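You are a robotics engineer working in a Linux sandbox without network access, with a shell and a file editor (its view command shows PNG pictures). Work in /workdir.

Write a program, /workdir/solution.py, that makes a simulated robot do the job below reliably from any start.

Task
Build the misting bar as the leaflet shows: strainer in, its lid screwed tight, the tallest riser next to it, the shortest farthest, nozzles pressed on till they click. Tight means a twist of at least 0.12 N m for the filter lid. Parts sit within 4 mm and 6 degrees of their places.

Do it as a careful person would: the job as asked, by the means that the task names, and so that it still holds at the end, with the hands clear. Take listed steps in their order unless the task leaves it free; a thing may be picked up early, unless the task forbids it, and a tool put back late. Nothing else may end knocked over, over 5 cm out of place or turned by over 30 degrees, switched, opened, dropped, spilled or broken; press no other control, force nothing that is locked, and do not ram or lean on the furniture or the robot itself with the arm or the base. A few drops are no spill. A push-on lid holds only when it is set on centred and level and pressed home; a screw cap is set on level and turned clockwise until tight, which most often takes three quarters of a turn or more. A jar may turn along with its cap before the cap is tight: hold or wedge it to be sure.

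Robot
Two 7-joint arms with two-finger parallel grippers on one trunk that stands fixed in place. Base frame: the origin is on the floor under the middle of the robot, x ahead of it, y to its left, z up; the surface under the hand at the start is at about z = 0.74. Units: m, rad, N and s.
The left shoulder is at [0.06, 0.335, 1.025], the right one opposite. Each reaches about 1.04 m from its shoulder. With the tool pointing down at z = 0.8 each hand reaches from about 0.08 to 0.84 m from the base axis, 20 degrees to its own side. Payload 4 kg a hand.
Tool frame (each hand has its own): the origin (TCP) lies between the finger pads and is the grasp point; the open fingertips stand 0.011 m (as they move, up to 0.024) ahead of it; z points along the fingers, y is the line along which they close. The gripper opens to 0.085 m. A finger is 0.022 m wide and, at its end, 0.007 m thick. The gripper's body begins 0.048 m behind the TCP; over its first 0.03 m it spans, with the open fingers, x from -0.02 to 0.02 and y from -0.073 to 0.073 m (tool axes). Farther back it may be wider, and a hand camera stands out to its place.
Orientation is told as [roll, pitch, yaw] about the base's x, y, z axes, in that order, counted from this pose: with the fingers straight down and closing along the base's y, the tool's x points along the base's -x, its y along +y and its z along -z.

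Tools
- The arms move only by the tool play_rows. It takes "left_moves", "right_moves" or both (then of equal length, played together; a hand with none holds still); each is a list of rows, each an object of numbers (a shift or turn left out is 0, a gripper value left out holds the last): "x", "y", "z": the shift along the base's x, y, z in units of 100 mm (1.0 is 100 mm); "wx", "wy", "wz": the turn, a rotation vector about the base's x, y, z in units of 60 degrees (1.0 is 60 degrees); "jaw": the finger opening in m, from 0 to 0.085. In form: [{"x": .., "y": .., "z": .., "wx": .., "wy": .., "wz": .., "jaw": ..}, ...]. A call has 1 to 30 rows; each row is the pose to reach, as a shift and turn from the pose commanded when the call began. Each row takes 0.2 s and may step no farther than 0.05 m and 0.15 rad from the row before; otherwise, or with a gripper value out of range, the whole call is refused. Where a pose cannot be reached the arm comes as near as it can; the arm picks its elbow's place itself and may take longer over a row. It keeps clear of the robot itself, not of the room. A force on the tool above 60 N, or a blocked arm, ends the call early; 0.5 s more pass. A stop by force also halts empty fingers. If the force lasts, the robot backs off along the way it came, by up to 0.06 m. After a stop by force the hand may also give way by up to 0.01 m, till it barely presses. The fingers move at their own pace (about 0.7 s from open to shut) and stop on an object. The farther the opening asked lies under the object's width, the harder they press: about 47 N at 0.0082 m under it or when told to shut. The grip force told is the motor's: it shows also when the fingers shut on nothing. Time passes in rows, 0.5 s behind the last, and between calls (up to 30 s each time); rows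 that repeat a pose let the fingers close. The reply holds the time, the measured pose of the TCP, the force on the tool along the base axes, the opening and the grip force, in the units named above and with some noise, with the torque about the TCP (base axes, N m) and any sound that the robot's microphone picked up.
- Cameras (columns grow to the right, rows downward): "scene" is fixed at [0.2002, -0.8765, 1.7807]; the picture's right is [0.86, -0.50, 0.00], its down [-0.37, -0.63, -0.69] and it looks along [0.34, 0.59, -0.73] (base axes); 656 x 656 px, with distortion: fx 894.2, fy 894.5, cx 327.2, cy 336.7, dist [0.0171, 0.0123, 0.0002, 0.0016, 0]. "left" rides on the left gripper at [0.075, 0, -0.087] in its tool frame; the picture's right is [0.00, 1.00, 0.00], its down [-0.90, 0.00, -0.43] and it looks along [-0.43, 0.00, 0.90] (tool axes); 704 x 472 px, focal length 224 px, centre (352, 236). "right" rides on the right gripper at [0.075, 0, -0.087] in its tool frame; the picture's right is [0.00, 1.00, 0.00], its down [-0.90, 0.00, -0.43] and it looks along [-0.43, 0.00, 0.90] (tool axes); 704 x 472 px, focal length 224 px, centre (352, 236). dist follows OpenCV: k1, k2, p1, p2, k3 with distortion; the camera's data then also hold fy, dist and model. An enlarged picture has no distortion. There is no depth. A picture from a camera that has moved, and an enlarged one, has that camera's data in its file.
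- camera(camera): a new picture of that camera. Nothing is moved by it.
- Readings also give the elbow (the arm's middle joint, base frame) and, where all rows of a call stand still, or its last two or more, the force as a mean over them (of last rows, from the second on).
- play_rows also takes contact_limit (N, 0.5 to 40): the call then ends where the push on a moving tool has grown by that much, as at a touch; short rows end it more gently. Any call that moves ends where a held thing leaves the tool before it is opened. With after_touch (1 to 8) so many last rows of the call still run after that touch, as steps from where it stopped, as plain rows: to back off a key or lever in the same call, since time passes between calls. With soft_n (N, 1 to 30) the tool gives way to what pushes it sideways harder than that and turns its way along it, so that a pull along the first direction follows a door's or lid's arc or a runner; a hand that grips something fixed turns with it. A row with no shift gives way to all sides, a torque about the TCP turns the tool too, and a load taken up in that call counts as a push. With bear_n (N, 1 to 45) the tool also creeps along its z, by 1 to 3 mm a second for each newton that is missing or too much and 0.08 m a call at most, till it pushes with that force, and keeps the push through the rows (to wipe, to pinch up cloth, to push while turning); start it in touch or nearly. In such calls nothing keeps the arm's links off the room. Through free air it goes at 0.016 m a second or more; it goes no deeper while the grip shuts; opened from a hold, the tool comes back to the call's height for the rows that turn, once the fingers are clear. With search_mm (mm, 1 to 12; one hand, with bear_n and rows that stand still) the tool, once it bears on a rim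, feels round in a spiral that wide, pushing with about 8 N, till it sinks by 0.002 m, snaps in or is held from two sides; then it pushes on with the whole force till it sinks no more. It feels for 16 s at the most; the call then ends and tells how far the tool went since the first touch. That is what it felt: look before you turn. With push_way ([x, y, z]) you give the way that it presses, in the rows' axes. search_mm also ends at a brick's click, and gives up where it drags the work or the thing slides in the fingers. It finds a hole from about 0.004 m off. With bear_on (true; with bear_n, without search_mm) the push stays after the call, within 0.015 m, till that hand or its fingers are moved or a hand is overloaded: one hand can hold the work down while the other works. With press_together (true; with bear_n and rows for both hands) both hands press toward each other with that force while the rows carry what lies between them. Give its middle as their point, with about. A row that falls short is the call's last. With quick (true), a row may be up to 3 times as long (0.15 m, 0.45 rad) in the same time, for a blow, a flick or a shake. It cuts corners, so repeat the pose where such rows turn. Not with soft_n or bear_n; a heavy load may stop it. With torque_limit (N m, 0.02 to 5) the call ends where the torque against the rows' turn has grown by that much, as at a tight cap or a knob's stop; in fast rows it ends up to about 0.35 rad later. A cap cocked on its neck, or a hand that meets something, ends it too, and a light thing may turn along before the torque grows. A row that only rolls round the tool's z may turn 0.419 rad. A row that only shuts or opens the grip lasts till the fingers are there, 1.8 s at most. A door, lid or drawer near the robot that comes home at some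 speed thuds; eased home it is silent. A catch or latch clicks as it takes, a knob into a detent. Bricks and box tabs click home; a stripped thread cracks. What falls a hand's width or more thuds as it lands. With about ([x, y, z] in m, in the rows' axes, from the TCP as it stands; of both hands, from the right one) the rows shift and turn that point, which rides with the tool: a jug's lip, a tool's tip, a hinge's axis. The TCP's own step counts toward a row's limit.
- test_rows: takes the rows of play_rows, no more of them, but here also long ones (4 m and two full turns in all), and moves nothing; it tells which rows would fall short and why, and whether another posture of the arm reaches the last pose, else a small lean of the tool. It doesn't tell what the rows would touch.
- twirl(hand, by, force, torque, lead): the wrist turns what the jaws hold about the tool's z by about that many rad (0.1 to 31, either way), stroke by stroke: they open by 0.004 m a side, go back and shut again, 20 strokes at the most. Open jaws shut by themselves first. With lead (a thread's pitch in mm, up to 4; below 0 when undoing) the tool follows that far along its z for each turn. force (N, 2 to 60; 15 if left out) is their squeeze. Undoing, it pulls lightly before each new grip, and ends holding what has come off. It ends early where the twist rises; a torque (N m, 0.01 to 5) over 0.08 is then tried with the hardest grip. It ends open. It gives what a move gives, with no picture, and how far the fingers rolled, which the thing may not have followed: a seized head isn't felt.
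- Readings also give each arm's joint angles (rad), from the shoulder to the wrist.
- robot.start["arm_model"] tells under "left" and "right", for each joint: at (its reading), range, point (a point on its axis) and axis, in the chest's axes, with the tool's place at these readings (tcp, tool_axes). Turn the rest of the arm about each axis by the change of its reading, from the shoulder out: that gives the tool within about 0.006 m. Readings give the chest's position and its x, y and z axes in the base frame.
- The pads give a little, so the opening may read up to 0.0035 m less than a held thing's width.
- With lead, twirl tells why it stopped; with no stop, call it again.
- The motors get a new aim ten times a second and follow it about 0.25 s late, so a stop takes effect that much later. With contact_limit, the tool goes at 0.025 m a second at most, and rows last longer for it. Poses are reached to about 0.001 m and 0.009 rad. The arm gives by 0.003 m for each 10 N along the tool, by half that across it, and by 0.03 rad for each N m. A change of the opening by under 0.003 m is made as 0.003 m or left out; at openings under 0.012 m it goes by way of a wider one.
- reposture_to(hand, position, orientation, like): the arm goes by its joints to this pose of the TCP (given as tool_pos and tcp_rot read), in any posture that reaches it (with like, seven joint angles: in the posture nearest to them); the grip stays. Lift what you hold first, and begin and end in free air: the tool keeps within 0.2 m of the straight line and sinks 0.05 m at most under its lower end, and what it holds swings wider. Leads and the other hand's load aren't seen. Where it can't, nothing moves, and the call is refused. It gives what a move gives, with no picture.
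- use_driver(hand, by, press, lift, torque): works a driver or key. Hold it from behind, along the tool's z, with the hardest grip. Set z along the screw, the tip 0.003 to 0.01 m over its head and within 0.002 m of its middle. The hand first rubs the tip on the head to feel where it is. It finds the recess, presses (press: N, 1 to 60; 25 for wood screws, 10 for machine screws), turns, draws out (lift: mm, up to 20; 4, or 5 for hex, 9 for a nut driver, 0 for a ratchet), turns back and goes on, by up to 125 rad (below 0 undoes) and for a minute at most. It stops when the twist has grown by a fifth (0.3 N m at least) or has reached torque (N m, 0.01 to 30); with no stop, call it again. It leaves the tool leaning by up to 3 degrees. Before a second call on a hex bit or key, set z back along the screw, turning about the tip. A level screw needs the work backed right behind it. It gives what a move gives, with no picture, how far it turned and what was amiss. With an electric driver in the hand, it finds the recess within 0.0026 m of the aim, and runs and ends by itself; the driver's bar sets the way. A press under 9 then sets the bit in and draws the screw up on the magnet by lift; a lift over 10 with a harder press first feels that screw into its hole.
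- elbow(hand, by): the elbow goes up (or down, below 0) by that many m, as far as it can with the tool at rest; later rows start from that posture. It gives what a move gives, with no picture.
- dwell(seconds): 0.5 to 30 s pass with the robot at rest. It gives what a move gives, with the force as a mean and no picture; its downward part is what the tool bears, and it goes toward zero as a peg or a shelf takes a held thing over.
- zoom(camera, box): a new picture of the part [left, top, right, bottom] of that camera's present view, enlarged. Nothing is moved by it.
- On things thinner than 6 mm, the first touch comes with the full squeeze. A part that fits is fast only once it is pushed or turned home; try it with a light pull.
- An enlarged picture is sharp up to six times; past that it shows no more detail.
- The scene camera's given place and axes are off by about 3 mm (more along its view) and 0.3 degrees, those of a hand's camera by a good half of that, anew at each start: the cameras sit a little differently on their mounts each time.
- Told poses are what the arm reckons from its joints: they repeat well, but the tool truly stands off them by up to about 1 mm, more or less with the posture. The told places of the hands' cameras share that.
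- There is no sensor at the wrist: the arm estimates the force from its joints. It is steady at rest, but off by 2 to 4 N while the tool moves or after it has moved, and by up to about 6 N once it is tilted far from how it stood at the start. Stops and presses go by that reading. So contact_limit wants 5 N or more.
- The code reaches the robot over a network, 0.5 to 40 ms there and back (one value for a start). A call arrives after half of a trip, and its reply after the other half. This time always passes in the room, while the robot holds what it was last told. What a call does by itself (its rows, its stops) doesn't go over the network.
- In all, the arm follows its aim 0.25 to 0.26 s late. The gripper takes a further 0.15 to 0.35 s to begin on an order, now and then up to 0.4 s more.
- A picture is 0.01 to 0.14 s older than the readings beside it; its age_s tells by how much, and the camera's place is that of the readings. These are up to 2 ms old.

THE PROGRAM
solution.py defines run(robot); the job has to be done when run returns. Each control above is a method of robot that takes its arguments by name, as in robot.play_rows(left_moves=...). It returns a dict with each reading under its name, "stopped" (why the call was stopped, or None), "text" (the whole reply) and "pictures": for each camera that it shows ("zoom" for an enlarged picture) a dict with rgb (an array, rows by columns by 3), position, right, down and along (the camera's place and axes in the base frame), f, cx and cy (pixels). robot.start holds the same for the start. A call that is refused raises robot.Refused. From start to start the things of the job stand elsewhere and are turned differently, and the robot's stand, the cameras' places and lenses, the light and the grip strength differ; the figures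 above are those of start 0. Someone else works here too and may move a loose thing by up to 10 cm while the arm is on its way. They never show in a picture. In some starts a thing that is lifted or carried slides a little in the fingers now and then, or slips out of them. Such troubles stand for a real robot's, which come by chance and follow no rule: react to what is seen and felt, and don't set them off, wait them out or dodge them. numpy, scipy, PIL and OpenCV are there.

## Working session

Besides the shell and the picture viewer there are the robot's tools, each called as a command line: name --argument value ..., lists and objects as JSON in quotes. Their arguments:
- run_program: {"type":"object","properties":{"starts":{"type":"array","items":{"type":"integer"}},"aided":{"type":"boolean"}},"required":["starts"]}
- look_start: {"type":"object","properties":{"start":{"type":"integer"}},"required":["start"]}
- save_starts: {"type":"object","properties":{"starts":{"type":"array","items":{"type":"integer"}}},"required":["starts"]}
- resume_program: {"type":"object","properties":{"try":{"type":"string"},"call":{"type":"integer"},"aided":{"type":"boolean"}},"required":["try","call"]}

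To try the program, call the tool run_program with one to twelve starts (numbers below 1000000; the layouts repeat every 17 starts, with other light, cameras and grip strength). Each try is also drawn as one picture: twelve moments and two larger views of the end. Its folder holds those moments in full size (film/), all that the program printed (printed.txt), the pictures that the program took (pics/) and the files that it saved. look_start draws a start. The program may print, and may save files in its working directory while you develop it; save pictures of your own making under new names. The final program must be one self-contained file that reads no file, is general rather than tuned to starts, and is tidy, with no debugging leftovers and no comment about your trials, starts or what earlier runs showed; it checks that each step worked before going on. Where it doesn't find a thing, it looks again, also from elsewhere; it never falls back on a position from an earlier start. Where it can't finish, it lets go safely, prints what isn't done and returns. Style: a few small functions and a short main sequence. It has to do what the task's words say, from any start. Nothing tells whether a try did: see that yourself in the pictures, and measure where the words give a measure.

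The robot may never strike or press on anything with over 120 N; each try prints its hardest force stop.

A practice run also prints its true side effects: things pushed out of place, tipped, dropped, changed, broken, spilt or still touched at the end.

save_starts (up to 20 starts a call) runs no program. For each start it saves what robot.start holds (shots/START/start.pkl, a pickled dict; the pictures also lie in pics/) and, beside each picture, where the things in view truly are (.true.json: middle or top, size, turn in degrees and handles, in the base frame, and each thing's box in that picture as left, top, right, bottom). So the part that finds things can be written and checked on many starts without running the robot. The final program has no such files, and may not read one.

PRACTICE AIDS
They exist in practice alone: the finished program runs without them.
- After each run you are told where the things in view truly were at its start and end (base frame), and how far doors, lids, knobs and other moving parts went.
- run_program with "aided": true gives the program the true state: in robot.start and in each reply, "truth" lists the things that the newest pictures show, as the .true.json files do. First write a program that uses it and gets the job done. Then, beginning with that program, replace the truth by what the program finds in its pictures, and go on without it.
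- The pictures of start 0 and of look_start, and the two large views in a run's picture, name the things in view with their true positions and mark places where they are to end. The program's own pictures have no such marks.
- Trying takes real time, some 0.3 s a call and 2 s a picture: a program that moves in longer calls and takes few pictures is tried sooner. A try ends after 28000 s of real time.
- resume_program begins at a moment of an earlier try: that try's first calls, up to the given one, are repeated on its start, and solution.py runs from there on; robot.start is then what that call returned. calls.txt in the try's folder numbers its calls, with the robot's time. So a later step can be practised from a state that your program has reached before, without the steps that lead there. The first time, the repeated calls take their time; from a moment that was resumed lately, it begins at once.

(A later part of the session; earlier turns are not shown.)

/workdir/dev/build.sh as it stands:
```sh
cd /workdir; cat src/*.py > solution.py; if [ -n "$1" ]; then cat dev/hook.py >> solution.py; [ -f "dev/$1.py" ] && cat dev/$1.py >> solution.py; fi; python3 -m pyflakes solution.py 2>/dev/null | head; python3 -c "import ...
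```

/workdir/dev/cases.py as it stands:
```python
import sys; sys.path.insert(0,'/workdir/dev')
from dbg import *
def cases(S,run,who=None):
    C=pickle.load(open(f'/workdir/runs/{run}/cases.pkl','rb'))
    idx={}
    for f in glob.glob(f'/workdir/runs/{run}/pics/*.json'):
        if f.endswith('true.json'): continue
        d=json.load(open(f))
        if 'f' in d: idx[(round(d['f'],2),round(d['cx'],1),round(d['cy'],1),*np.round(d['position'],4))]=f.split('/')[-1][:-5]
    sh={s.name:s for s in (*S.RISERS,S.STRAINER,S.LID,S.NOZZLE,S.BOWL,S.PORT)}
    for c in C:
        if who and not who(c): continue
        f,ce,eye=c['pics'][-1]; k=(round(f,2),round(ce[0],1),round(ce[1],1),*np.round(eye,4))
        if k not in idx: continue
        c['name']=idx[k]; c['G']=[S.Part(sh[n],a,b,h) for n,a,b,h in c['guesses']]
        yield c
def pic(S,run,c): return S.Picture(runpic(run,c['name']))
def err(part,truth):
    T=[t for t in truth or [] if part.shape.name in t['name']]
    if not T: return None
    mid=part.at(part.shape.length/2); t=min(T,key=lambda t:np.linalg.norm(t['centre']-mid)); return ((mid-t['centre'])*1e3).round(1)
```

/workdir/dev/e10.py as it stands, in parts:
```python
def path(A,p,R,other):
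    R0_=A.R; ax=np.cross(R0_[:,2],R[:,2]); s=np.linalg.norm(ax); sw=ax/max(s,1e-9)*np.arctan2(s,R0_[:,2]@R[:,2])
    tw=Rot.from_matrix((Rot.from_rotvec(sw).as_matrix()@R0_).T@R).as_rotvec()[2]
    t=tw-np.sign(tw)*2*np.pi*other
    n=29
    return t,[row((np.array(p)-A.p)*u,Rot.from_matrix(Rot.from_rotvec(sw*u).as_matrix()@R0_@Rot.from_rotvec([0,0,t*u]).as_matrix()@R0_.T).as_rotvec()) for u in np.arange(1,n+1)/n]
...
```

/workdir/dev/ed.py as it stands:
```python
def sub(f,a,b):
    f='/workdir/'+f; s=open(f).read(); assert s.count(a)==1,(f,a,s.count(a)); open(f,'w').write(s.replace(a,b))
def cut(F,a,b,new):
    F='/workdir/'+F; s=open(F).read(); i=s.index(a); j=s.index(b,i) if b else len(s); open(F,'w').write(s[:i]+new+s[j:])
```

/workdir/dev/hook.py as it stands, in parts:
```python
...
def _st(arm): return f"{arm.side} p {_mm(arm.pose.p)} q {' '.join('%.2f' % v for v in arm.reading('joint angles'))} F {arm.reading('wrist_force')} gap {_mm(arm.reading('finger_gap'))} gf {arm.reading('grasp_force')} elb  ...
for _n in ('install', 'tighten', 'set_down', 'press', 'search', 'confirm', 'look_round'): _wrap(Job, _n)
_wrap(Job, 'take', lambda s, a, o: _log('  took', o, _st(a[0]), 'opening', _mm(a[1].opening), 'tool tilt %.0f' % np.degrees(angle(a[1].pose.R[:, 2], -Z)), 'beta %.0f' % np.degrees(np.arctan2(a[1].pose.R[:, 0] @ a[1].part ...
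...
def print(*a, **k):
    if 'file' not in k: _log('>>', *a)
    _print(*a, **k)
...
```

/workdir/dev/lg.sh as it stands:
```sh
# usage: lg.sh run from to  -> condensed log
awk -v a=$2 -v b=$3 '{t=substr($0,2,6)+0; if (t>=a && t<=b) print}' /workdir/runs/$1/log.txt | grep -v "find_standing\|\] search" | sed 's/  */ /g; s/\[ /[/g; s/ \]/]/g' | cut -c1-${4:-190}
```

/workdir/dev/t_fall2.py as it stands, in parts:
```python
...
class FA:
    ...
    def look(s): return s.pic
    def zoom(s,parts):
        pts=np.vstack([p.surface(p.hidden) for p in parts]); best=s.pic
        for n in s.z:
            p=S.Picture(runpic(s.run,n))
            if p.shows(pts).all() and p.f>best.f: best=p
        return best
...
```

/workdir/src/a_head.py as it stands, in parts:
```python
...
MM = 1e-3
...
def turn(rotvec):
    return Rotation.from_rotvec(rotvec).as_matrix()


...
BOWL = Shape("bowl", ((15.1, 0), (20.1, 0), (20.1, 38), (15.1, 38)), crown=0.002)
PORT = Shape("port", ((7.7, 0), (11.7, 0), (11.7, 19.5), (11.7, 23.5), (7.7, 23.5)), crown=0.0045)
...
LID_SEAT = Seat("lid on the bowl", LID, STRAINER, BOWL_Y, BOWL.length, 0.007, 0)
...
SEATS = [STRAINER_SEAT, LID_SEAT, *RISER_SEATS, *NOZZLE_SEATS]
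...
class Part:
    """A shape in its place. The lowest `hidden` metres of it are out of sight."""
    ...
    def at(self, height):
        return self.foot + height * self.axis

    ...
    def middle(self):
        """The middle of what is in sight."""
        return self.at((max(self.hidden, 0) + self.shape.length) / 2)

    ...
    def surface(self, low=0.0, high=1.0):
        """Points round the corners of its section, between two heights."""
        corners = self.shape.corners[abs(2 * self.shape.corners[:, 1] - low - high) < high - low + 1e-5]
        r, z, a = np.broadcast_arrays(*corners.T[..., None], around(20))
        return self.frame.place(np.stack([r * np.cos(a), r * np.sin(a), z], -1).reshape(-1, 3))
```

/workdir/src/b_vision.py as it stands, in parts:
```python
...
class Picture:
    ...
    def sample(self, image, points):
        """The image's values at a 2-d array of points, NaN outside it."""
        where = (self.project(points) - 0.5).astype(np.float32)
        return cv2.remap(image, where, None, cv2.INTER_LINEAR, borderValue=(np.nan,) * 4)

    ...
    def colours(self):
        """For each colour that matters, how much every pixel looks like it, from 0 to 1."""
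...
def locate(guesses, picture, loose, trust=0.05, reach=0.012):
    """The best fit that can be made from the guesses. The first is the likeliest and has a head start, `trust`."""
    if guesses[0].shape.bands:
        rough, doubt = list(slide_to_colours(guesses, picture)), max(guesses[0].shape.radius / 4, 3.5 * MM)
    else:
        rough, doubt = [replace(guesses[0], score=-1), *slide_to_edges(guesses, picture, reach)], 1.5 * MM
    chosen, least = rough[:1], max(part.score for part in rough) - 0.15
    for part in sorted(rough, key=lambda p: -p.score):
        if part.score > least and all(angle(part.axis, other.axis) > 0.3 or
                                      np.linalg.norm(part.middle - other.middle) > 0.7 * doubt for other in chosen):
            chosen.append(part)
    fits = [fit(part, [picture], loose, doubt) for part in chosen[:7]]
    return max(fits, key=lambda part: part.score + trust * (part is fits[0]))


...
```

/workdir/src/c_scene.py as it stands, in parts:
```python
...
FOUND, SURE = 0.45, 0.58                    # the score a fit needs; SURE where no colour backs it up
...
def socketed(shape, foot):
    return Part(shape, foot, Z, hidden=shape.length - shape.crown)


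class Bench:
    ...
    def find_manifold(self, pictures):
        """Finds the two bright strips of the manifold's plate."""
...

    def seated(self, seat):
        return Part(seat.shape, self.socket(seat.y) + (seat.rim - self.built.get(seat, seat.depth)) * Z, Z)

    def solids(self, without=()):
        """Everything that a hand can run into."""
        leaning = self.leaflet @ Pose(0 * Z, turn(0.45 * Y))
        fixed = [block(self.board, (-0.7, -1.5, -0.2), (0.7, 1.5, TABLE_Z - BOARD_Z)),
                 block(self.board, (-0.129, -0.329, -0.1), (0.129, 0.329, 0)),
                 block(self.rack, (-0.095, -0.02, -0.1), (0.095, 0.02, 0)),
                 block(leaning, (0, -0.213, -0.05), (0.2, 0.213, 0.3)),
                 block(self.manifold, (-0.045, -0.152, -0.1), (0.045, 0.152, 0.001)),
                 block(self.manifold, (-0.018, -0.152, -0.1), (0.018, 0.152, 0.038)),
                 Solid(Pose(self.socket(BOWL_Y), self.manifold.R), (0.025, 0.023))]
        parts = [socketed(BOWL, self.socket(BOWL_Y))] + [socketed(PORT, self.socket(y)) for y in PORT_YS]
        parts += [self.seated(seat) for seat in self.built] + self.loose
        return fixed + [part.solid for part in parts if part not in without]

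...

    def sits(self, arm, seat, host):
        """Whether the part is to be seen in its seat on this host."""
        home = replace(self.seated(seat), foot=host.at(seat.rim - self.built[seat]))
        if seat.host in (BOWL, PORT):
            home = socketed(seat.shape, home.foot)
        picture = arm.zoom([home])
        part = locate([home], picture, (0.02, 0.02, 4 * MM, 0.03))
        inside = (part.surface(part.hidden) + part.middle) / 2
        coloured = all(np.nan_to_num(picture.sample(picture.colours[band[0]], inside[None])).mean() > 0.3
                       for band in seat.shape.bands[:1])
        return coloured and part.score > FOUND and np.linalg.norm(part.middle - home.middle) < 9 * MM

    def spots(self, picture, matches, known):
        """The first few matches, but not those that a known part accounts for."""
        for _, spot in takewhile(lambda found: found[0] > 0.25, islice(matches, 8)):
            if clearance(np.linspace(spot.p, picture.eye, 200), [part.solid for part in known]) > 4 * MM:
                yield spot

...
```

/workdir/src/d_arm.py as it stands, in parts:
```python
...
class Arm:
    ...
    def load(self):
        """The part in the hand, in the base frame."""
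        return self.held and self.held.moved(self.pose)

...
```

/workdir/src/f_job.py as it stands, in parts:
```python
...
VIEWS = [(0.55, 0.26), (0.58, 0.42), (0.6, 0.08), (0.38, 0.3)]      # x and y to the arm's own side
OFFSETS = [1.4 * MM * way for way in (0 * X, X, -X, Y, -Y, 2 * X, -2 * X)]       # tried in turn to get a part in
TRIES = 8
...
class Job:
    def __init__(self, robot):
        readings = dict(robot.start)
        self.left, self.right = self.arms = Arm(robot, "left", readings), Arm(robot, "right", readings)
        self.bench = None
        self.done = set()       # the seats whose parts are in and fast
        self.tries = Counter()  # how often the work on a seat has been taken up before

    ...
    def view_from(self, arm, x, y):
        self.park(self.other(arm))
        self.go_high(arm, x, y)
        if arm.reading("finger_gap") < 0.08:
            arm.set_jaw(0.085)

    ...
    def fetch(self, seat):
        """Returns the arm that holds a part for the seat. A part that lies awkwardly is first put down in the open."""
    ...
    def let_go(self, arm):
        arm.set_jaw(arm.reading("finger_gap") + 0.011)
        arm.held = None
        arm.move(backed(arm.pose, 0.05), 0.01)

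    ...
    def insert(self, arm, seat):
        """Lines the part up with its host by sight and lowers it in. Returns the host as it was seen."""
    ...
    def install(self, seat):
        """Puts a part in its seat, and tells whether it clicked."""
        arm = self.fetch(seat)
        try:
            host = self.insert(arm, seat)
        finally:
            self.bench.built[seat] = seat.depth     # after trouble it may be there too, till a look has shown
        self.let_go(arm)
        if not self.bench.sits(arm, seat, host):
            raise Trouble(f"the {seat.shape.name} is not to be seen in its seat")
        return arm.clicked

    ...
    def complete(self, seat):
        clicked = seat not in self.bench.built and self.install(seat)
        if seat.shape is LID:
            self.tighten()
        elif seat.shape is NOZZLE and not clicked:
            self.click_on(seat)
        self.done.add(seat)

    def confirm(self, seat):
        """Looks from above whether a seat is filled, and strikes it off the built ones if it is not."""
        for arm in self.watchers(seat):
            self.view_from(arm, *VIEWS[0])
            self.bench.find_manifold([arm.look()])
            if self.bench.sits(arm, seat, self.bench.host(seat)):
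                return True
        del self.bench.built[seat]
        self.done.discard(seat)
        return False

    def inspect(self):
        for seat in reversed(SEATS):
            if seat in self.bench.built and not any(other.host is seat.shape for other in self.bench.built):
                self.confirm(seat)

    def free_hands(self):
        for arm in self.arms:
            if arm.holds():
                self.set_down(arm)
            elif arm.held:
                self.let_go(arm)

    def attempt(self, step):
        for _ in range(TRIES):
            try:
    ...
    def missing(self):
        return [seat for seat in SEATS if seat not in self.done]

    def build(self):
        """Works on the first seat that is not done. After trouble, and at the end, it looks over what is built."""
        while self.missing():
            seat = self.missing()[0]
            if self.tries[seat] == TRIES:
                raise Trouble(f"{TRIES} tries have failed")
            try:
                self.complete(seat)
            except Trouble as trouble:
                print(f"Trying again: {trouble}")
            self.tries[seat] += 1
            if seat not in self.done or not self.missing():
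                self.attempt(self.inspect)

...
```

```bash
cd /workdir; for r in runs/02[56]_start*; do echo -n "${r#runs/}:$(grep -c 'click True' $r/log.txt) "; done; echo; grep -h -A8 "\] press" runs/026_start11/log.txt runs/026_start4/log.txt | grep "feel\|pushed\|press" | sed 's/  */ /g' | cut -c1-200; grep -n "built" src/*.py | cut -c1-170
```

```text
025_start11:2 025_start14:3 025_start2:3 025_start9:3 026_start11:3 026_start3:3 026_start4:3 026_start6:3 026_start7:3 026_start8:3 
[ 91.5] press 
[ 109.7] feel short 7.1 lat [0.3 0.6] F [-0.6 0.5 3.1] stop
[ 113.3] pushed [ 682.1 -120.1 835.6] F [-6.7 -1.5 16.1] from 0.3 click False 0.0/4 0.0/7 0.0/10 0.0/14 0.0/16
[ 125.7] feel short 0.7 lat [0.3 0. ] F [-1.1 0.4 1.3] 
[ 475.8] press 
[ 482.5] feel short 12.0 lat [1.2 0.6] F [-2.9 3.8 -0.1] stop
[ 492.5] pushed [673. -56.8 927.1] F [-2.9 3.4 29.8] from -2.3 click True -0.1/4 0.2/6 0.2/9 0.3/12 0.5/15 0.5/17 0.5/20 0.6/22 0.6/25 0.6/27 0.4/30 0.8/32 1.0/35 4.8/32
[ 518.5] feel short 1.0 lat [-0.4 0.5] F [-0.1 1.6 1.8] 
[ 91.5] press 
[ 110.0] feel short 8.0 lat [0.2 0.1] F [-0.6 -0.7 1. ] stop
[ 114.4] pushed [ 678.3 -118.3 836.5] F [-4.6 -1.7 16.5] from 1.2 click False 0.0/3 0.0/6 0.0/8 0.0/12 0.0/13 0.0/15
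[ 125.1] feel short 0.5 lat [-0.3 0.3] F [0.1 1.7 0.7] 
src/c_scene.py:58:        self.loose, self.built, self.failed_grasps = [], {}, []
src/c_scene.py:76:        return Part(seat.shape, self.socket(seat.y) + (seat.rim - self.built.get(seat, seat.depth)) * Z, Z)
src/c_scene.py:89:        parts += [self.seated(seat) for seat in self.built] + self.loose
src/c_scene.py:134:        home = replace(self.seated(seat), foot=host.at(seat.rim - self.built[seat]))
src/c_scene.py:154:        for spot in self.spots(picture, matches, [self.seated(seat) for seat in self.built if seat.shape is shape]):
src/c_scene.py:170:        others = [part for part in [*self.loose, *map(self.seated, self.built)] if part.shape in RISERS]
src/f_job.py:56:        wanted = [seat.shape] + [s.shape for s in SEATS if s is not seat and s not in self.bench.built]
src/f_job.py:224:            self.bench.built[seat] = seat.depth     # after trouble it may be there too, till a look has shown
src/f_job.py:286:        bench.built[LID_SEAT] += before.middle[2] - after.middle[2]
src/f_job.py:287:        if "torque asked for" not in str(stopped) or bench.built[LID_SEAT] < LID_SEAT.depth + 4 * MM:
src/f_job.py:291:        clicked = seat not in self.bench.built and self.install(seat)
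src/f_job.py:299:        """Looks from above whether a seat is filled, and strikes it off the built ones if it is not."""
src/f_job.py:305:        del self.bench.built[seat]
src/f_job.py:311:            if seat in self.bench.built and not any(other.host is seat.shape for other in self.bench.built):
src/f_job.py:334:        """Works on the first seat that is not done. After trouble, and at the end, it looks over what is built."""
src/f_job.py:364:    print("Not done: " + ", ".join(missing) if missing else "The misting bar is built.")
```

```bash
cd /workdir; python3 - <<'E'
import sys; sys.path.insert(0,'dev')
from ed import *
sub('src/b_vision.py',"    if guesses[0].shape.bands:\n        rough, doubt","    if guesses[0].shape.bands and guesses[0].hidden < 0:\n        rough, doubt")
sub('src/c_scene.py',"        self.loose, self.built, self.failed_grasps = [], {}, []\n","""        self.loose, self.failed_grasps = [], []
        self.filled = set()     # the seats that have their parts
        self.screwed = 0.0      # how far the lid has been screwed down
""")
cut('src/c_scene.py',"    def seated(self","    def solids",'''    def seated(self, seat, host=None):
        depth = seat.depth + self.screwed * (seat is LID_SEAT)
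        return Part(seat.shape, (host or self.host(seat)).at(seat.rim - depth), Z)

    def built(self):
        return [self.seated(seat) for seat in SEATS if seat in self.filled]

''')
sub('src/c_scene.py',"""        parts += [self.seated(seat) for seat in self.built] + self.loose
        return fixed + [part.solid for part in parts if part not in without]""","""        return fixed + [part.solid for part in parts + self.built() + self.loose if part not in without]""")
cut('src/c_scene.py',"    def sits(self","    def spots",'''    def sits(self, arm, seat, host=None):
        """Whether the part is to be seen in its seat."""
        home = self.seated(seat, host)
        if seat.host in (BOWL, PORT):
            home = socketed(seat.shape, home.foot)
        picture = arm.zoom([home])
        part = locate([home], picture, (0.02, 0.02, 4 * MM, 0.03))
        inside = (part.surface(part.hidden) + part.middle) / 2
        coloured = all(np.nan_to_num(picture.sample(picture.colours[band[0]], inside[None])).mean() > 0.3
                       for band in seat.shape.bands[:1])
        return coloured and part.score > FOUND and np.linalg.norm(part.middle - home.middle) < 0.018

''')
sub('src/c_scene.py',"[self.seated(seat) for seat in self.built if seat.shape is shape]","[part for part in self.built() if part.shape is shape]")
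sub('src/c_scene.py',"[*self.loose, *map(self.seated, self.built)]","self.loose + self.built()")
F='src/f_job.py'
sub(F,"OFFSETS = [1.4 * MM * way for way in (0 * X, X, -X, Y, -Y, 2 * X, -2 * X)]       # tried in turn to get a part in","""OFFSETS = [0 * X] + [turn(np.radians(way) * Z) @ X * size * MM for size, ways in (       # tried in turn to get a part in
    (1.1, (0, 180, 120, 300, 60, 240)), (2.1, (90, 270, 30, 210, 150, 330))) for way in ways]""")
sub(F,"""        self.done = set()       # the seats whose parts are in and fast
""","""        self.begun = set()      # the seats that a part has been brought to
        self.fast = set()       # and those where it was made fast
""")
sub(F,"s not in self.bench.built]","s not in self.bench.filled]")
sub(F,"""        arm = self.fetch(seat)
        try:
            host = self.insert(arm, seat)
        finally:
            self.bench.built[seat] = seat.depth     # after trouble it may be there too, till a look has shown
        self.let_go(arm)
""","""        arm = self.fetch(seat)
        self.begun.add(seat)
        self.fast.discard(seat)
        host = self.insert(arm, seat)
        self.bench.filled.add(seat)
        self.let_go(arm)
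""")
sub(F,"""        bench.built[LID_SEAT] += before.middle[2] - after.middle[2]
        if "torque asked for" not in str(stopped) or bench.built[LID_SEAT] < LID_SEAT.depth + 4 * MM:""","""        bench.screwed += before.middle[2] - after.middle[2]
        if "torque asked for" not in str(stopped) or bench.screwed < 4 * MM:""")
sub(F,"seat not in self.bench.built and self.install","seat not in self.bench.filled and self.install")
sub(F,"self.done.add(seat)","self.fast.add(seat)")
cut(F,"    def confirm(self","    def free_hands",'''    def inspect(self):
        """Looks from above which of the parts that were brought are in their seats. One on top vouches for its host."""
        bench, seen = self.bench, set()
        bench.filled = set(self.begun)
        for arm in self.arms[::-1]:
            if seen != self.begun:
                self.view_from(arm, *VIEWS[0])
                bench.find_manifold([arm.look()])
            for seat in reversed(SEATS):
                if seat in self.begun - seen and (any(top.host is seat.shape for top in seen) or bench.sits(arm, seat)):
                    seen.add(seat)
        bench.filled = seen

''')
sub(F,"return [seat for seat in SEATS if seat not in self.done]","return [seat for seat in SEATS if seat not in self.fast or seat not in self.bench.filled]")
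sub(F,"if seat not in self.done or not self.missing():","if seat in self.missing() or not self.missing():")
sub('dev/hook.py',"'search', 'confirm', 'look_round'","'search', 'inspect', 'look_round'")
E
sh dev/build.sh dbg; cat > dev/t_sits.py <<'E'
from cases import *
S=load('c'); MM=1e-3
for run in sys.argv[1:]:
  out=[]
  for c in cases(S,run,lambda c:c['who'] in('insert','sits') and c['guesses'][0][0]=='strainer'):
    p=pic(S,run,c); f=S.locate(c['G'][:1],p,*c['r'])
    out.append('%s %.2f/%.2f %s'%(c['who'],c['out'][2],f.score,((f.foot-c['out'][0])*1e3).round(1)))
  print(run,*out,sep=' | ')
E
cd dev; python3 t_sits.py 026_start11 026_start3 026_start4 026_start6 026_start7 026_start8
```

```text
1451 solution.py
026_start11 | sits 0.72/0.72 [-0.  0. -0.] | insert 0.80/0.80 [ 0. -0. -0.]
026_start3 | sits 0.51/0.74 [ 1.3 -0.6 -4.4] | insert 0.79/0.79 [-0.  0.  0.] | sits 0.70/0.71 [-0.  0.  0.] | insert 0.79/0.79 [-0.  0.  0.]
026_start4 | sits 0.74/0.74 [ 0. -0.  0.] | insert 0.79/0.79 [-0.  0.  0.]
026_start6 | sits 0.49/0.72 [ 1.2 -0.4 -2.7] | insert 0.80/0.79 [-0.  0.  0.]
026_start7 | sits 0.78/0.78 [-0. -0. -0.] | insert 0.77/0.77 [ 0. -0.  0.]
026_start8 | sits 0.43/0.77 [ 0.7 -0.1 -1.9] | sits 0.73/0.73 [-0.  -0.1 -0.1] | insert 0.81/0.81 [ 0. -0. -0.]
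```

run_program --starts '[10,12,13,15,16,20]' --aided true

```text
start 10: the program ran to its end; ended at 598 s after 435 calls; force stops 0; side effects: none; picture: runs/027_start10/film.png
truly, at the start (base frame, m): strainer middle [0.613, 0.233, 0.778], turned -109.0 degrees; tall riser middle [0.68, -0.217, 0.827], turned -90.0 degrees; medium riser middle [0.74, -0.217, 0.812], turned -90.0 degrees; short riser middle [0.62, -0.217, 0.797], turned -90.0 degrees; filter lid middle [0.733, 0.31, 0.769], turned 149.0 degrees; mist nozzle middle [0.596, -0.263, 0.762], turned -131.0 degrees; mist nozzle middle [0.692, -0.31, 0.762], turned 51.0 degrees; mist nozzle middle [0.786, -0.284, 0.762], turned 50.0 degrees; mist manifold middle [0.68, 0.0, 0.789], turned -90.0 degrees; green potting board middle [0.67, -0.002, 0.76], turned -90.0 degrees
truly, at the end (base frame, m): strainer middle [0.68, 0.094, 0.815], turned -116.0 degrees; tall riser middle [0.681, 0.013, 0.86], turned -71.0 degrees; medium riser middle [0.681, -0.052, 0.845], turned -80.0 degrees; short riser middle [0.681, -0.116, 0.83], turned -84.0 degrees; filter lid middle [0.681, 0.094, 0.829], turned 129.0 degrees; mist nozzle middle [0.681, -0.116, 0.873], turned -152.0 degrees; mist nozzle middle [0.681, 0.013, 0.933], turned -161.0 degrees; mist nozzle middle [0.681, -0.052, 0.903], turned 160.0 degrees
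The misting bar is built.

start 12: the program ran to its end; ended at 587 s after 406 calls; force stops 0; side effects: none; picture: runs/027_start12/film.png
truly, at the start (base frame, m): strainer middle [0.563, 0.203, 0.778], turned -28.0 degrees; tall riser middle [0.68, -0.217, 0.827], turned -90.0 degrees; medium riser middle [0.74, -0.217, 0.812], turned -90.0 degrees; short riser middle [0.62, -0.217, 0.797], turned -90.0 degrees; filter lid middle [0.702, 0.237, 0.769], turned -172.0 degrees; mist nozzle middle [0.583, -0.291, 0.762], turned 47.0 degrees; mist nozzle middle [0.662, -0.253, 0.762], turned 161.0 degrees; mist nozzle middle [0.773, -0.326, 0.762], turned 123.0 degrees; mist manifold middle [0.68, 0.0, 0.789], turned -90.0 degrees
truly, at the end (base frame, m): strainer middle [0.68, 0.095, 0.815], turned -30.0 degrees; tall riser middle [0.681, 0.014, 0.86], turned -70.0 degrees; medium riser middle [0.681, -0.051, 0.845], turned -83.0 degrees; short riser middle [0.681, -0.116, 0.83], turned -84.0 degrees; filter lid middle [0.681, 0.094, 0.829], turned 176.0 degrees; mist nozzle middle [0.681, 0.014, 0.933], turned -149.0 degrees; mist nozzle middle [0.681, -0.116, 0.873], turned -107.0 degrees; mist nozzle middle [0.681, -0.051, 0.903], turned -163.0 degrees
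The misting bar is built.

start 13: the program ran to its end; ended at 761 s after 596 calls; force stops 0; side effects: pressed on work bench with the arm or base; picture: runs/027_start13/film.png
truly, at the start (base frame, m): strainer middle [0.664, 0.252, 0.778], turned -169.0 degrees; tall riser middle [0.68, -0.217, 0.827], turned -90.0 degrees; medium riser middle [0.74, -0.217, 0.812], turned -90.0 degrees; short riser middle [0.62, -0.217, 0.797], turned -90.0 degrees; filter lid middle [0.783, 0.287, 0.769], turned -124.0 degrees; mist nozzle middle [0.663, -0.314, 0.762], turned -73.0 degrees; mist nozzle middle [0.714, -0.277, 0.762], turned -105.0 degrees; mist nozzle middle [0.788, -0.368, 0.75], turned -70.0 degrees; mist manifold middle [0.68, 0.0, 0.789], turned -90.0 degrees
truly, at the end (base frame, m): tall riser middle [0.681, 0.014, 0.86], turned -70.0 degrees; medium riser middle [0.681, -0.051, 0.845], turned -80.0 degrees; short riser middle [0.682, -0.116, 0.83], turned -82.0 degrees; filter lid middle [0.68, 0.094, 0.829], turned -134.0 degrees; mist nozzle middle [0.681, 0.014, 0.933], turned 178.0 degrees; mist nozzle middle [0.681, -0.051, 0.904], turned -141.0 degrees; mist nozzle middle [0.682, -0.116, 0.873], turned -8.0 degrees
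Trying again: the nozzle does not go in
The misting bar is built.

start 15: the program ran to its end; ended at 642 s after 438 calls; force stops 0; side effects: none; picture: runs/027_start15/film.png
truly, at the start (base frame, m): strainer middle [0.587, 0.225, 0.778], turned -173.0 degrees; tall riser middle [0.63, -0.267, 0.827], turned -90.0 degrees; medium riser middle [0.69, -0.267, 0.812], turned -90.0 degrees; short riser middle [0.57, -0.267, 0.797], turned -90.0 degrees; filter lid middle [0.678, 0.25, 0.769], turned 28.0 degrees; mist nozzle middle [0.56, -0.373, 0.762], turned -174.0 degrees; mist nozzle middle [0.665, -0.417, 0.75], turned -74.0 degrees; mist nozzle middle [0.771, -0.311, 0.75], turned 3.0 degrees; mist manifold middle [0.63, -0.05, 0.789], turned -90.0 degrees; green potting board middle [0.62, -0.052, 0.76], turned -90.0 degrees
truly, at the end (base frame, m): tall riser middle [0.63, -0.036, 0.86], turned -66.0 degrees; medium riser middle [0.63, -0.101, 0.845], turned -65.0 degrees; short riser middle [0.631, -0.167, 0.83], turned -68.0 degrees; filter lid middle [0.63, 0.043, 0.829], turned -12.0 degrees; mist nozzle middle [0.63, -0.101, 0.903], turned -70.0 degrees; mist nozzle middle [0.63, -0.036, 0.933], turned 62.0 degrees; mist nozzle middle [0.631, -0.167, 0.873], turned -4.0 degrees
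Trying again: the nozzle is no longer where it was
The misting bar is built.

start 16: the program ran to its end; ended at 592 s after 411 calls; force stops 0; side effects: none; picture: runs/027_start16/film.png
truly, at the start (base frame, m): strainer middle [0.552, 0.201, 0.778], turned -139.0 degrees; tall riser middle [0.68, -0.217, 0.827], turned -90.0 degrees; medium riser middle [0.74, -0.217, 0.812], turned -90.0 degrees; short riser middle [0.62, -0.217, 0.797], turned -90.0 degrees; filter lid middle [0.71, 0.273, 0.769], turned -62.0 degrees; mist nozzle middle [0.638, -0.261, 0.762], turned -53.0 degrees; mist nozzle middle [0.682, -0.272, 0.762], turned 146.0 degrees; mist nozzle middle [0.798, -0.275, 0.762], turned 3.0 degrees; mist manifold middle [0.68, -0.001, 0.789], turned -90.0 degrees; green potting board middle [0.67, -0.002, 0.76], turned -90.0 degrees
truly, at the end (base frame, m): tall riser middle [0.68, 0.014, 0.86], turned -70.0 degrees; medium riser middle [0.681, -0.052, 0.845], turned -77.0 degrees; short riser middle [0.681, -0.116, 0.83], turned -85.0 degrees; filter lid middle [0.681, 0.094, 0.829], turned -76.0 degrees; mist nozzle middle [0.681, -0.116, 0.873], turned -141.0 degrees; mist nozzle middle [0.681, -0.052, 0.903], turned -122.0 degrees; mist nozzle middle [0.681, 0.014, 0.933], turned -150.0 degrees
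The misting bar is built.

start 20: the program ran to its end; ended at 581 s after 413 calls; force stops 0; side effects: none; picture: runs/027_start20/film.png
truly, at the start (base frame, m): strainer middle [0.629, 0.275, 0.778], turned 41.0 degrees; tall riser middle [0.68, -0.217, 0.827], turned -90.0 degrees; medium riser middle [0.74, -0.217, 0.812], turned -90.0 degrees; short riser middle [0.62, -0.217, 0.797], turned -90.0 degrees; filter lid middle [0.703, 0.28, 0.769], turned 150.0 degrees; mist nozzle middle [0.596, -0.369, 0.751], turned -116.0 degrees; mist nozzle middle [0.686, -0.312, 0.762], turned -35.0 degrees; mist nozzle middle [0.785, -0.295, 0.763], turned 121.0 degrees
truly, at the end (base frame, m): strainer middle [0.681, 0.094, 0.815], turned 25.0 degrees; tall riser middle [0.681, 0.014, 0.86], turned -70.0 degrees; medium riser middle [0.681, -0.051, 0.845], turned -80.0 degrees; short riser middle [0.682, -0.116, 0.83], turned -83.0 degrees; filter lid middle [0.681, 0.094, 0.829], turned 136.0 degrees; mist nozzle middle [0.681, -0.051, 0.903], turned 31.0 degrees; mist nozzle middle [0.681, 0.014, 0.933], turned 177.0 degrees; mist nozzle middle [0.682, -0.116, 0.873], turned -106.0 degrees
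The misting bar is built.
```

```bash
cd /workdir; grep -n "install noz\|>>\|set_down" runs/027_start13/log.txt | cut -c1-100; grep "elbow" runs/027_start13/log.txt | sed 's/.*elb \[//' | awk '{print $3+0}' | sort -n | head -3; for r in runs/02[567]_start*; do echo -n "${r#runs/}:$(grep elbow $r/log.txt | sed 's/.*elb \[//' | awk '{print $3+0}' | sort -n | head -1) "; done
```

```text
116:[ 362.6] install nozzle on the tall riser
135:[ 426.6] install nozzle on the medium riser
153:[ 488.4] install nozzle on the short riser
353:[ 664.6] >> Trying again: the nozzle does not go in
354:[ 664.6] set_down right
363:[ 694.6] install nozzle on the short riser
409:[ 760.7] >> The misting bar is built.
807
807
807
025_start11:932 025_start14:886 025_start2:833 025_start9:837 026_start11:852 026_start3:856 026_start4:847 026_start6:854 026_start7:862 026_start8:813 027_start10:859 027_start12:847 027_start13:807 027_start15: 027_start16:870 027_start20:873 
```

View /workdir/runs/027_start13/film.png

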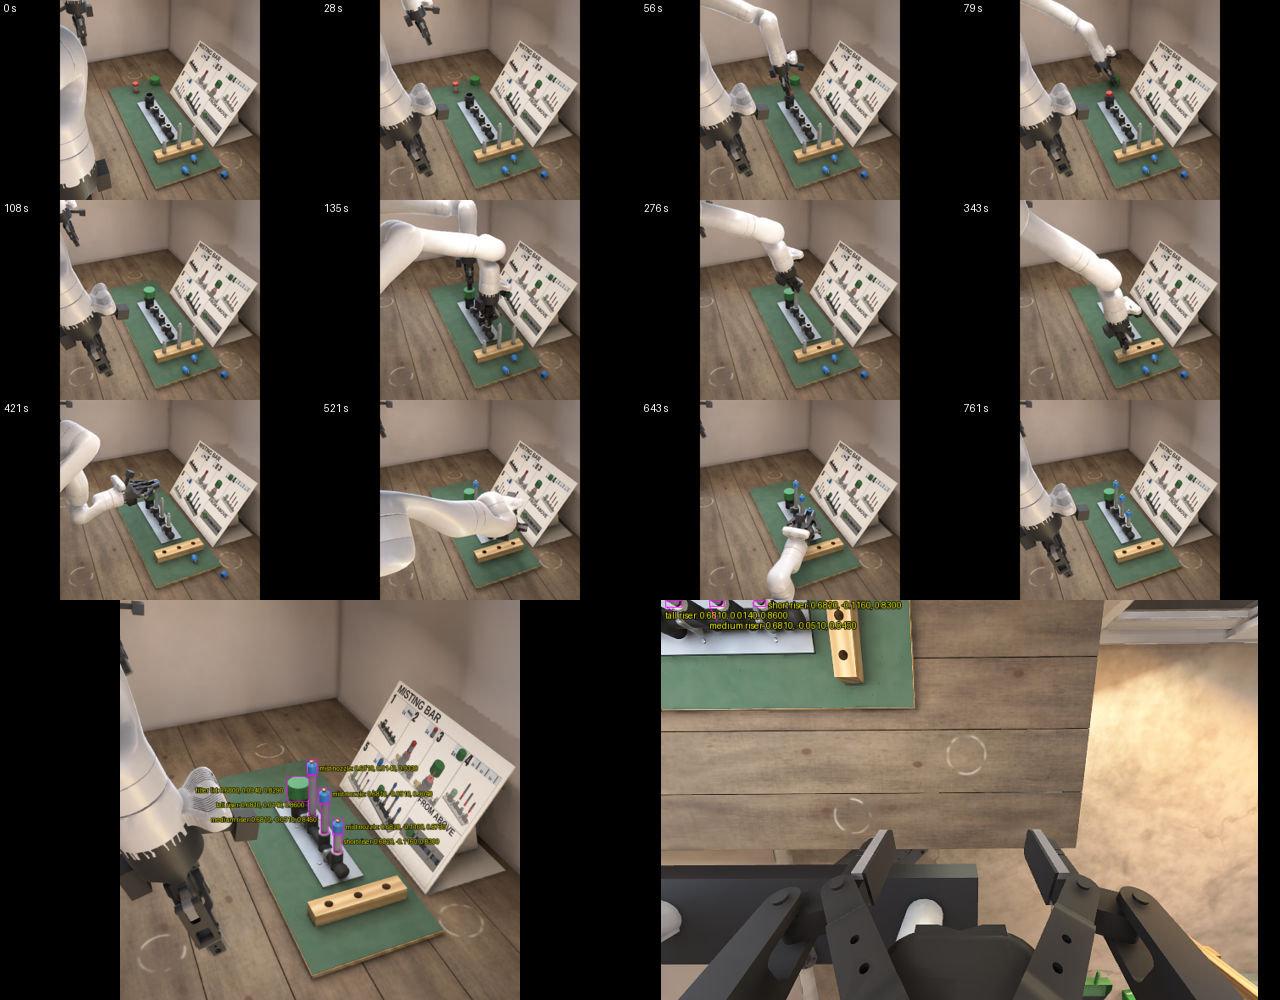

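```bash
cd /workdir; sh dev/lg.sh 027_start13 495 545 175 | awk '!/elbow/ || NR%2==0'; sh dev/lg.sh 027_start13 715 745 175 | awk '!/elbow/ || NR%4==0'; grep -n "play_rows" runs/027_start13/calls.txt | awk '$2>515 && $2<535' | head -20 | tr '\n' ';'
```

```text
[496.9] fit#91 look_at nozzle 0.73 foot [774.5 -371.7 749.9] tilt 90.0 err [-0.3 1. -0.1] tilt 90
[505.1] fit#92 look_at nozzle 0.71 foot [774.9 -373.3 749.9] tilt 90.0 err [-0. -0.5 -0.1] tilt 90
[509.5] feel short 0.7 lat [-0.1 -0.] F [1.7 -0.3 -1.5] 
[512.6] took True right p [780.9 -370.4 803.3] q -0.19 1.18 -0.38 0.68 0.33 1.20 0.31 F [0.8 -1.1 -0.7] gap 20.5 gf 45.2 elb [441. -408. 1186.] opening 35.9 tool tilt 7 beta 9
[523.3] fit#93 measure_held nozzle 0.83 foot [708.6 -242.2 905.1] tilt 0.3 err [1.6 0.8 -1.9] tilt 0
[523.3] presented heading 50 right p [695.3 -256.6 912.8] q -1.05 2.06 -1.66 1.67 0.47 0.30 1.55 F [1.2 -1.8 0.7] gap 20.5 gf 44.8 elb [236. -660. 831.]
[523.3] fit#94 insert short riser 0.79 foot [684.1 -115.4 787.6] tilt 0.1 err [2.1 0.6 -1.4] tilt 0
[525.1] fit#95 insert short riser 0.81 foot [684.5 -114.3 787.1] tilt 0.2 err [2.4 1.6 -1.9] tilt 0
[525.1] fit#96 measure_held nozzle 0.82 foot [684.4 -115. 904.4] tilt 0.3 err [1.4 1. -1.6] tilt 0
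[526.3] elbow right p [674.1 -125.2 896.7] q -0.85 2.09 -1.55 1.83 0.54 -0.09 1.55 F [1.5 -1.4 1.4] gap 20.5 gf 44.9 elb [295. -614. 822.]
[529.7] elbow right p [677. -128.3 878.3] q -0.86 2.13 -1.55 1.80 0.59 -0.04 1.57 F [1.8 -2.4 2.4] gap 20.5 gf 45.2 elb [287. -610. 808.]
[529.7] act play_rows stopped in row 9 (right hand): the arm was blocked (upper arm on something outside); the commanded pose is now the measured one right p [677. -128.3 878.
[530.5] elbow right p [677.9 -128.4 878.1] q -0.86 2.13 -1.55 1.79 0.59 -0.03 1.58 F [0.7 -2.5 1.4] gap 20.5 gf 44.8 elb [287. -610. 808.]
[531.9] elbow right p [678. -128.4 878.1] q -0.86 2.13 -1.55 1.79 0.59 -0.04 1.58 F [0.7 -2.4 3.] gap 20.5 gf 44.9 elb [287. -610. 807.]
[533.5] elbow right p [676.8 -127.9 877.8] q -0.86 2.13 -1.55 1.79 0.60 -0.03 1.58 F [1.3 -1.8 3.7] gap 20.5 gf 44.3 elb [287. -610. 807.]
[535.2] elbow right p [677.2 -129.5 877.9] q -0.86 2.13 -1.55 1.80 0.59 -0.04 1.57 F [0.9 -2.4 3.] gap 20.5 gf 44.6 elb [286. -611. 808.]
[535.2] act play_rows stopped in row 1 (right hand): the arm was blocked (upper arm on something outside); the commanded pose is now the measured one right p [677.2 -129.5 877
[535.2] lowered depth -1.0 lat [3.4 -5.] F [0.9 -2.4 3.] k 1.000
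[537.1] elbow right p [671.2 -129.4 911.7] q -0.86 2.05 -1.54 1.86 0.54 -0.11 1.51 F [2.4 -0.7 0.9] gap 20.5 gf 44.7 elb [297. -622. 836.]
[537.1] fit#97 measure_held nozzle 0.82 foot [684.1 -115.1 904.] tilt 0.2 err [1.2 0.9 -1.] tilt 1
[538.1] elbow right p [670.2 -129.7 897.9] q -0.87 2.09 -1.54 1.84 0.56 -0.08 1.52 F [3.4 -2.5 2.5] gap 20.5 gf 45.2 elb [290. -618. 822.]
[541.4] elbow right p [672.8 -132.9 883.] q -0.87 2.13 -1.55 1.81 0.61 -0.03 1.55 F [2.9 -3.3 1.4] gap 20.5 gf 44.7 elb [283. -614. 808.]
[541.4] act play_rows stopped in row 9 (right hand): the arm was blocked (upper arm on something outside); the commanded pose is now the measured one right p [672.8 -132.9 883
[542.2] elbow right p [673.3 -132.5 881.2] q -0.87 2.13 -1.55 1.80 0.61 -0.02 1.55 F [2.1 -1.6 1.3] gap 20.5 gf 44.2 elb [283. -614. 808.]
[543.6] elbow right p [674.7 -134.6 884.5] q -0.87 2.13 -1.56 1.80 0.62 -0.02 1.56 F [1.8 -4.2 3.4] gap 20.5 gf 44.7 elb [282. -614. 807.]
[544.7] act play_rows stopped in row 1 (right hand): the arm was blocked (upper arm on something outside); the commanded pose is now the measured one right p [670.8 -130. 880.
[544.7] lowered depth -2.2 lat [0.6 -0.3] F [2.3 -0.7 1.5] k 1.014
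[716.8] took True right p [491. -198.4 803.] q 0.25 0.66 -0.07 1.82 0.07 0.67 -0.34 F [0.7 0. -1.] gap 20.5 gf 45.1 elb [310. -272. 1358.] opening 35.9 tool tilt 0 beta 90
[723.6] fit#122 measure_held nozzle 0.81 foot [706.2 -241.6 905.5] tilt 0.8 err [1.2 0.2 -1.5] tilt 0
[723.6] presented heading 50 right p [693.1 -255.6 914.7] q -1.06 1.84 -1.49 1.73 0.10 0.18 1.75 F [2. -1.4 0.2] gap 20.5 gf 44.7 elb [250. -690. 917.]
[723.6] fit#123 insert short riser 0.78 foot [683.2 -115.6 787.6] tilt 0.0 err [2.2 0.3 -1.4] tilt 0
[725.5] fit#124 insert short riser 0.78 foot [683.6 -114.2 786.9] tilt 0.1 err [2.6 1.8 -2.1] tilt 0
[725.5] fit#125 measure_held nozzle 0.78 foot [682.7 -115. 904.] tilt 0.1 err [1.7 1. -1.] tilt 1
[730.5] elbow right p [673.1 -124. 879.1] q -0.84 1.97 -1.47 1.86 0.22 -0.16 1.76 F [2.2 -1.3 6.5] gap 20.5 gf 45.0 elb [311. -629. 867.]
[731.3] lowered depth -0.7 lat [-0.5 -0.1] F [2.4 -1.6 10.2] k 1.000
[733.2] elbow right p [670. -127.7 913.] q -0.85 1.87 -1.48 1.91 0.18 -0.20 1.71 F [1.7 -0.7 1.8] gap 20.5 gf 44.6 elb [319. -640. 906.]
[733.2] fit#126 measure_held nozzle 0.79 foot [683. -113.9 903.3] tilt 0.3 err [1. 0.2 -1.7] tilt 1
[738.1] elbow right p [670.3 -128.4 872.8] q -0.86 1.98 -1.46 1.86 0.26 -0.14 1.74 F [2. -1. 2.2] gap 20.5 gf 44.6 elb [304. -632. 862.]
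[739.6] lowered depth 6.3 lat [-0.4 0.7] F [2.4 -0.8 6.5] k 1.009
[740.3] elbow right p [669.2 -128.2 872.5] q -0.86 2.00 -1.47 1.86 0.27 -0.14 1.74 F [2.3 -1.3 9.8] gap 20.5 gf 44.6 elb [302. -630. 856.]
[743.3] elbow right p [670. -128. 871.] q -0.86 1.99 -1.46 1.85 0.27 -0.13 1.74 F [2.3 -2. 19.5] gap 20.5 gf 44.9 elb [303. -631. 858.]
[744.0] act play_rows None right p [669.1 -128. 867.6] q -0.87 2.00 -1.46 1.85 0.27 -0.13 1.74 F [2.3 -1.6 18.9] gap 20.5 gf 45.1 elb [301. -630. 855.] : snap
[744.0] pushed [669.1 -128. 867.6] F [2.3 -1.6 18.9] from 1.3 click True 0.2/8 0.6/10 0.9/14 1.8/17 1.7/18 5.1/18
[745.0] elbow right p [668.7 -127.9 867.7] q -0.86 1.99 -1.45 1.86 0.27 -0.15 1.74 F [2.8 -1.4 3.2] gap 20.5 gf 44.7 elb [303. -632. 860.]
353:353 516.2 s play_rows;355:355 520.9 s play_rows;356:356 523.3 s play_rows;359:359 525.1 s play_rows;362:362 526.3 s play_rows;363:363 527.4 s play_rows;364:364 529.7 s play_rows;365:365 530.5 s play_rows;366:366 531.2 s play_rows;367:367 531.9 s play_rows;368:368 532.8 s play_rows;369:369 533.5 s play_rows;370:370 534.2 s play_rows;
```

```bash
cd /workdir; for r in runs/02[567]_start*; do grep "presented" $r/log.txt | grep right | awk '$0 ~ /heading/' | tail -n +4 | sed 's/  */ /g; s/\[ /[/g; s/.*heading //; s/F \[.*elb//' | sed "s/^/${r#runs\/} /" ; done | cut -c1-130; python3 -c "
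import pickle; s=pickle.load(open('shots/0/start.pkl','rb')); import pprint; pprint.pprint(s['arm_model']['right'],width=170)"
```

```text
025_start11 10 right p [567.7 103.6 974.8] q 0.76 1.02 -0.47 1.90 2.39 1.68 -2.67  [323. -89. 1247.]
025_start11 50 right p [698.3 -115.8 975.4] q -0.77 1.81 -1.63 1.85 -0.35 -0.23 2.15  [347. -624. 932.]
025_start11 10 right p [572.8 101. 974.7] q 1.29 0.96 0.33 1.92 2.16 1.19 -3.06  [160. -0. 1266.]
025_start11 10 right p [569.6 102.2 975.8] q 1.12 0.93 0.08 1.92 2.21 1.34 -2.94  [211. -28. 1276.]
025_start11 0 right p [585.3 52. 944.2] q 1.20 1.02 0.22 1.87 2.01 1.29 -3.00  [194. 4. 1244.]
025_start14 10 right p [517.9 150.8 974.6] q 0.94 1.01 -0.43 1.82 2.22 1.66 -2.64  [274. -46. 1250.]
025_start14 60 right p [670.6 -132. 945.4] q -0.84 1.92 -1.69 1.76 1.13 0.25 0.75  [315. -635. 886.]
025_start14 90 right p [532.6 -158.9 912.5] q -0.94 1.83 -1.38 1.59 -0.04 0.91 1.90  [294. -666. 925.]
025_start2 50 right p [699.6 -23.1 975.6] q -0.56 1.74 -1.55 1.83 0.11 -0.41 1.63  [407. -559. 962.]
025_start2 50 right p [700.4 -87.5 945.7] q -0.71 1.88 -1.60 1.83 -0.12 -0.24 1.99  [358. -602. 904.]
025_start2 10 right p [571.3 68.7 914.8] q 1.70 1.39 1.01 2.00 -0.92 -0.71 -0.59  [17. 83. 1094.]
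025_start9 10 right p [570. 94.2 975. ] q 1.68 1.19 0.98 1.96 -0.96 -0.72 -0.33  [24. 62. 1174.]
025_start9 20 right p [618.9 -74.4 966.3] q 0.54 0.64 0.18 1.24 -0.11 1.07 -0.01  [280. -206. 1362.]
025_start9 50 right p [700. -256. 913.6] q -1.04 1.78 -1.43 1.71 -0.29 0.21 2.11  [259. -692. 942.]
026_start11 10 right p [568.6 98.1 976. ] q 0.75 1.00 -0.47 1.91 2.37 1.66 -2.67  [322. -93. 1253.]
026_start11 50 right p [696.3 -187. 948.1] q -0.93 1.77 -1.49 1.81 1.22 -0.04 0.55  [299. -668. 949.]
026_start11 50 right p [695.2 -252.3 914.6] q -1.05 1.85 -1.50 1.73 0.15 0.18 1.70  [253. -688. 916.]
026_start3 10 right p [568.8 99.3 975.6] q 0.75 1.01 -0.48 1.90 2.37 1.67 -2.66  [323. -92. 1251.]
026_start3 0 right p [583.4 51.7 945.6] q 1.76 1.42 1.18 1.90 -1.29 -0.43 -0.24  [-9. 81. 1081.]
026_start3 50 right p [695.4 -252.8 916. ] q -1.01 1.55 -1.28 1.75 -0.84 0.21 2.46  [275. -692. 1041.]
026_start4 10 right p [571.1 92.6 979.3] q 1.66 1.16 0.94 1.96 -0.96 -0.75 -0.29  [33. 57. 1189.]
026_start4 0 right p [584.3 46.4 945.8] q 1.78 1.48 1.24 1.91 -1.26 -0.36 -0.33  [-18. 83. 1055.]
026_start4 50 right p [697.2 -257.8 916.1] q -0.99 1.47 -1.18 1.74 -1.10 0.31 2.67  [280. -685. 1072.]
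026_start6 10 right p [563.8 91.3 974.6] q 0.80 0.99 -0.40 1.94 2.35 1.65 -2.74  [308. -82. 1258.]
026_start6 60 right p [716.1 -188.7 947.6] q -0.86 1.78 -1.69 1.56 0.78 0.44 1.01  [320. -650. 942.]
026_start6 50 right p [691.8 -257.4 914.6] q -1.06 1.84 -1.49 1.74 0.10 0.18 1.75  [248. -692. 919.]
026_start7 60 right p [667.1 -72.9 975.5] q -0.73 1.75 -1.56 1.81 -0.46 -0.05 2.20  [361. -616. 957.]
026_start7 0 right p [530.8 100.6 948. ] q 1.03 0.95 -0.26 1.80 1.95 1.49 -2.69  [241. -39. 1269.]
026_start7 100 right p [550.2 -181.4 915.7] q -0.81 1.96 -1.80 1.33 0.47 1.29 1.44  [322. -621. 871.]
026_start8 50 right p [693.7 -125.5 974.3] q -0.80 1.78 -1.59 1.87 -0.21 -0.21 1.99  [340. -634. 943.]
026_start8 0 right p [583.6 51.1 942.7] q 1.78 1.59 1.23 1.87 -1.43 -0.45 -0.25  [-18. 83. 1010.]
026_start8 50 right p [693. -254.4 914.8] q -1.04 1.74 -1.37 1.73 -0.65 0.23 2.44  [259. -695. 962.]
027_start10 10 right p [564.6 95.1 973.9] q 0.75 1.01 -0.48 1.93 2.38 1.69 -2.67  [325. -93. 1251.]
027_start10 0 right p [581.9 51.7 943.8] q 1.01 1.11 -0.07 1.84 2.13 1.65 -2.94  [266. -14. 1212.]
027_start10 50 right p [693.7 -256.7 914.7] q -1.05 1.99 -1.68 1.73 0.98 0.30 0.97  [242. -672. 859.]
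027_start12 10 right p [565.5 96.5 975.2] q 0.82 0.97 -0.37 1.93 2.34 1.61 -2.75  [301. -81. 1263.]
027_start12 0 right p [583.8 50.3 945.9] q 1.04 1.00 -0.02 1.88 2.09 1.45 -2.91  [244. -27. 1251.]
027_start12 50 right p [692.6 -255.4 915.1] q -1.04 2.02 -1.71 1.73 1.05 0.32 0.92  [240. -666. 847.]
027_start13 10 right p [565.7 95.2 975.7] q 0.76 1.00 -0.46 1.93 2.37 1.67 -2.69  [320. -91. 1253.]
027_start13 50 right p [692.9 -191.9 945. ] q -0.93 1.65 -1.34 1.82 1.52 -0.21 0.18  [303. -673. 999.]
027_start13 50 right p [695.3 -256.6 912.8] q -1.05 2.06 -1.66 1.67 0.47 0.30 1.55  [236. -660. 831.]
027_start13 50 right p [693.1 -255.6 914.7] q -1.06 1.84 -1.49 1.73 0.10 0.18 1.75  [250. -690. 917.]
027_start15 320 right p [492.8 -54.6 971.3] q 1.71 1.33 0.95 1.62 0.75 1.15 -2.33  [11. 77. 1121.]
027_start15 100 right p [550.2 -219.1 947.8] q -0.79 1.35 -1.00 1.33 -0.38 1.34 2.04  [342. -627. 1124.]
027_start15 90 right p [531. -269.3 914.5] q -1.05 1.59 -1.20 1.47 -0.17 1.18 1.98  [261. -700. 1024.]
027_start16 10 right p [565.6 93.3 973.3] q 0.84 1.07 -0.34 1.91 2.40 1.77 -2.80  [311. -61. 1229.]
027_start16 50 right p [693.2 -193.4 945.8] q -0.95 1.77 -1.50 1.81 1.21 -0.01 0.57  [293. -672. 946.]
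027_start16 50 right p [692.9 -257.9 913.9] q -1.06 1.88 -1.54 1.73 0.47 0.20 1.41  [246. -688. 903.]
027_start20 10 right p [571.7 96.1 974.7] q 1.68 1.19 0.97 1.95 -0.98 -0.72 -0.30  [27. 61. 1177.]
027_start20 0 right p [586.3 48.8 945.5] q 1.74 1.41 1.16 1.91 -1.26 -0.46 -0.25  [-2. 82. 1087.]
027_start20 50 right p [701. -257. 917.1] q -1.00 1.50 -1.23 1.72 -0.93 0.28 2.52  [280. -687. 1059.]
{'at': [-0.33877, 0.51086, -0.94038, 1.45037, 0.41329, 1.38823, 2.52759],
 'axis': [[0.0, 0.0, 1.0],
          [0.3323, 0.9432, 0.0],
          [-0.4612, 0.1625, -0.8723],
          [-0.4687, 0.7901, 0.395],
          [-0.8034, -0.5672, 0.1813],
          [-0.5768, 0.8169, -0.0001],
          [-0.0003, -0.0001, 1.0]],
 'point': [[0.06, -0.33, -0.1284],
           [0.0582, -0.3351, 0.0],
           [0.1531, -0.3753, 0.1835],
           [0.2472, -0.4044, 0.3695],
           [0.4116, -0.2812, 0.3343],
           [0.4966, -0.2209, 0.3151],
           [0.4966, -0.2208, 0.1476]],
 'range': [[-3.05433, 3.05433], [-2.19911, 2.19911], [-3.05433, 3.05433], [0.03491, 2.53073], [-3.05433, 3.05433], [-2.04204, 2.04204], [-3.05433, 3.05433]],
 'slides': [False, False, False, False, False, False, False],
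 'tcp': [0.4966, -0.2207, 0.0056],
 'tool_axes': [[-1.0, -0.0007, -0.0003], [-0.0007, 1.0, 0.0001], [0.0003, 0.0001, -1.0]]}
```

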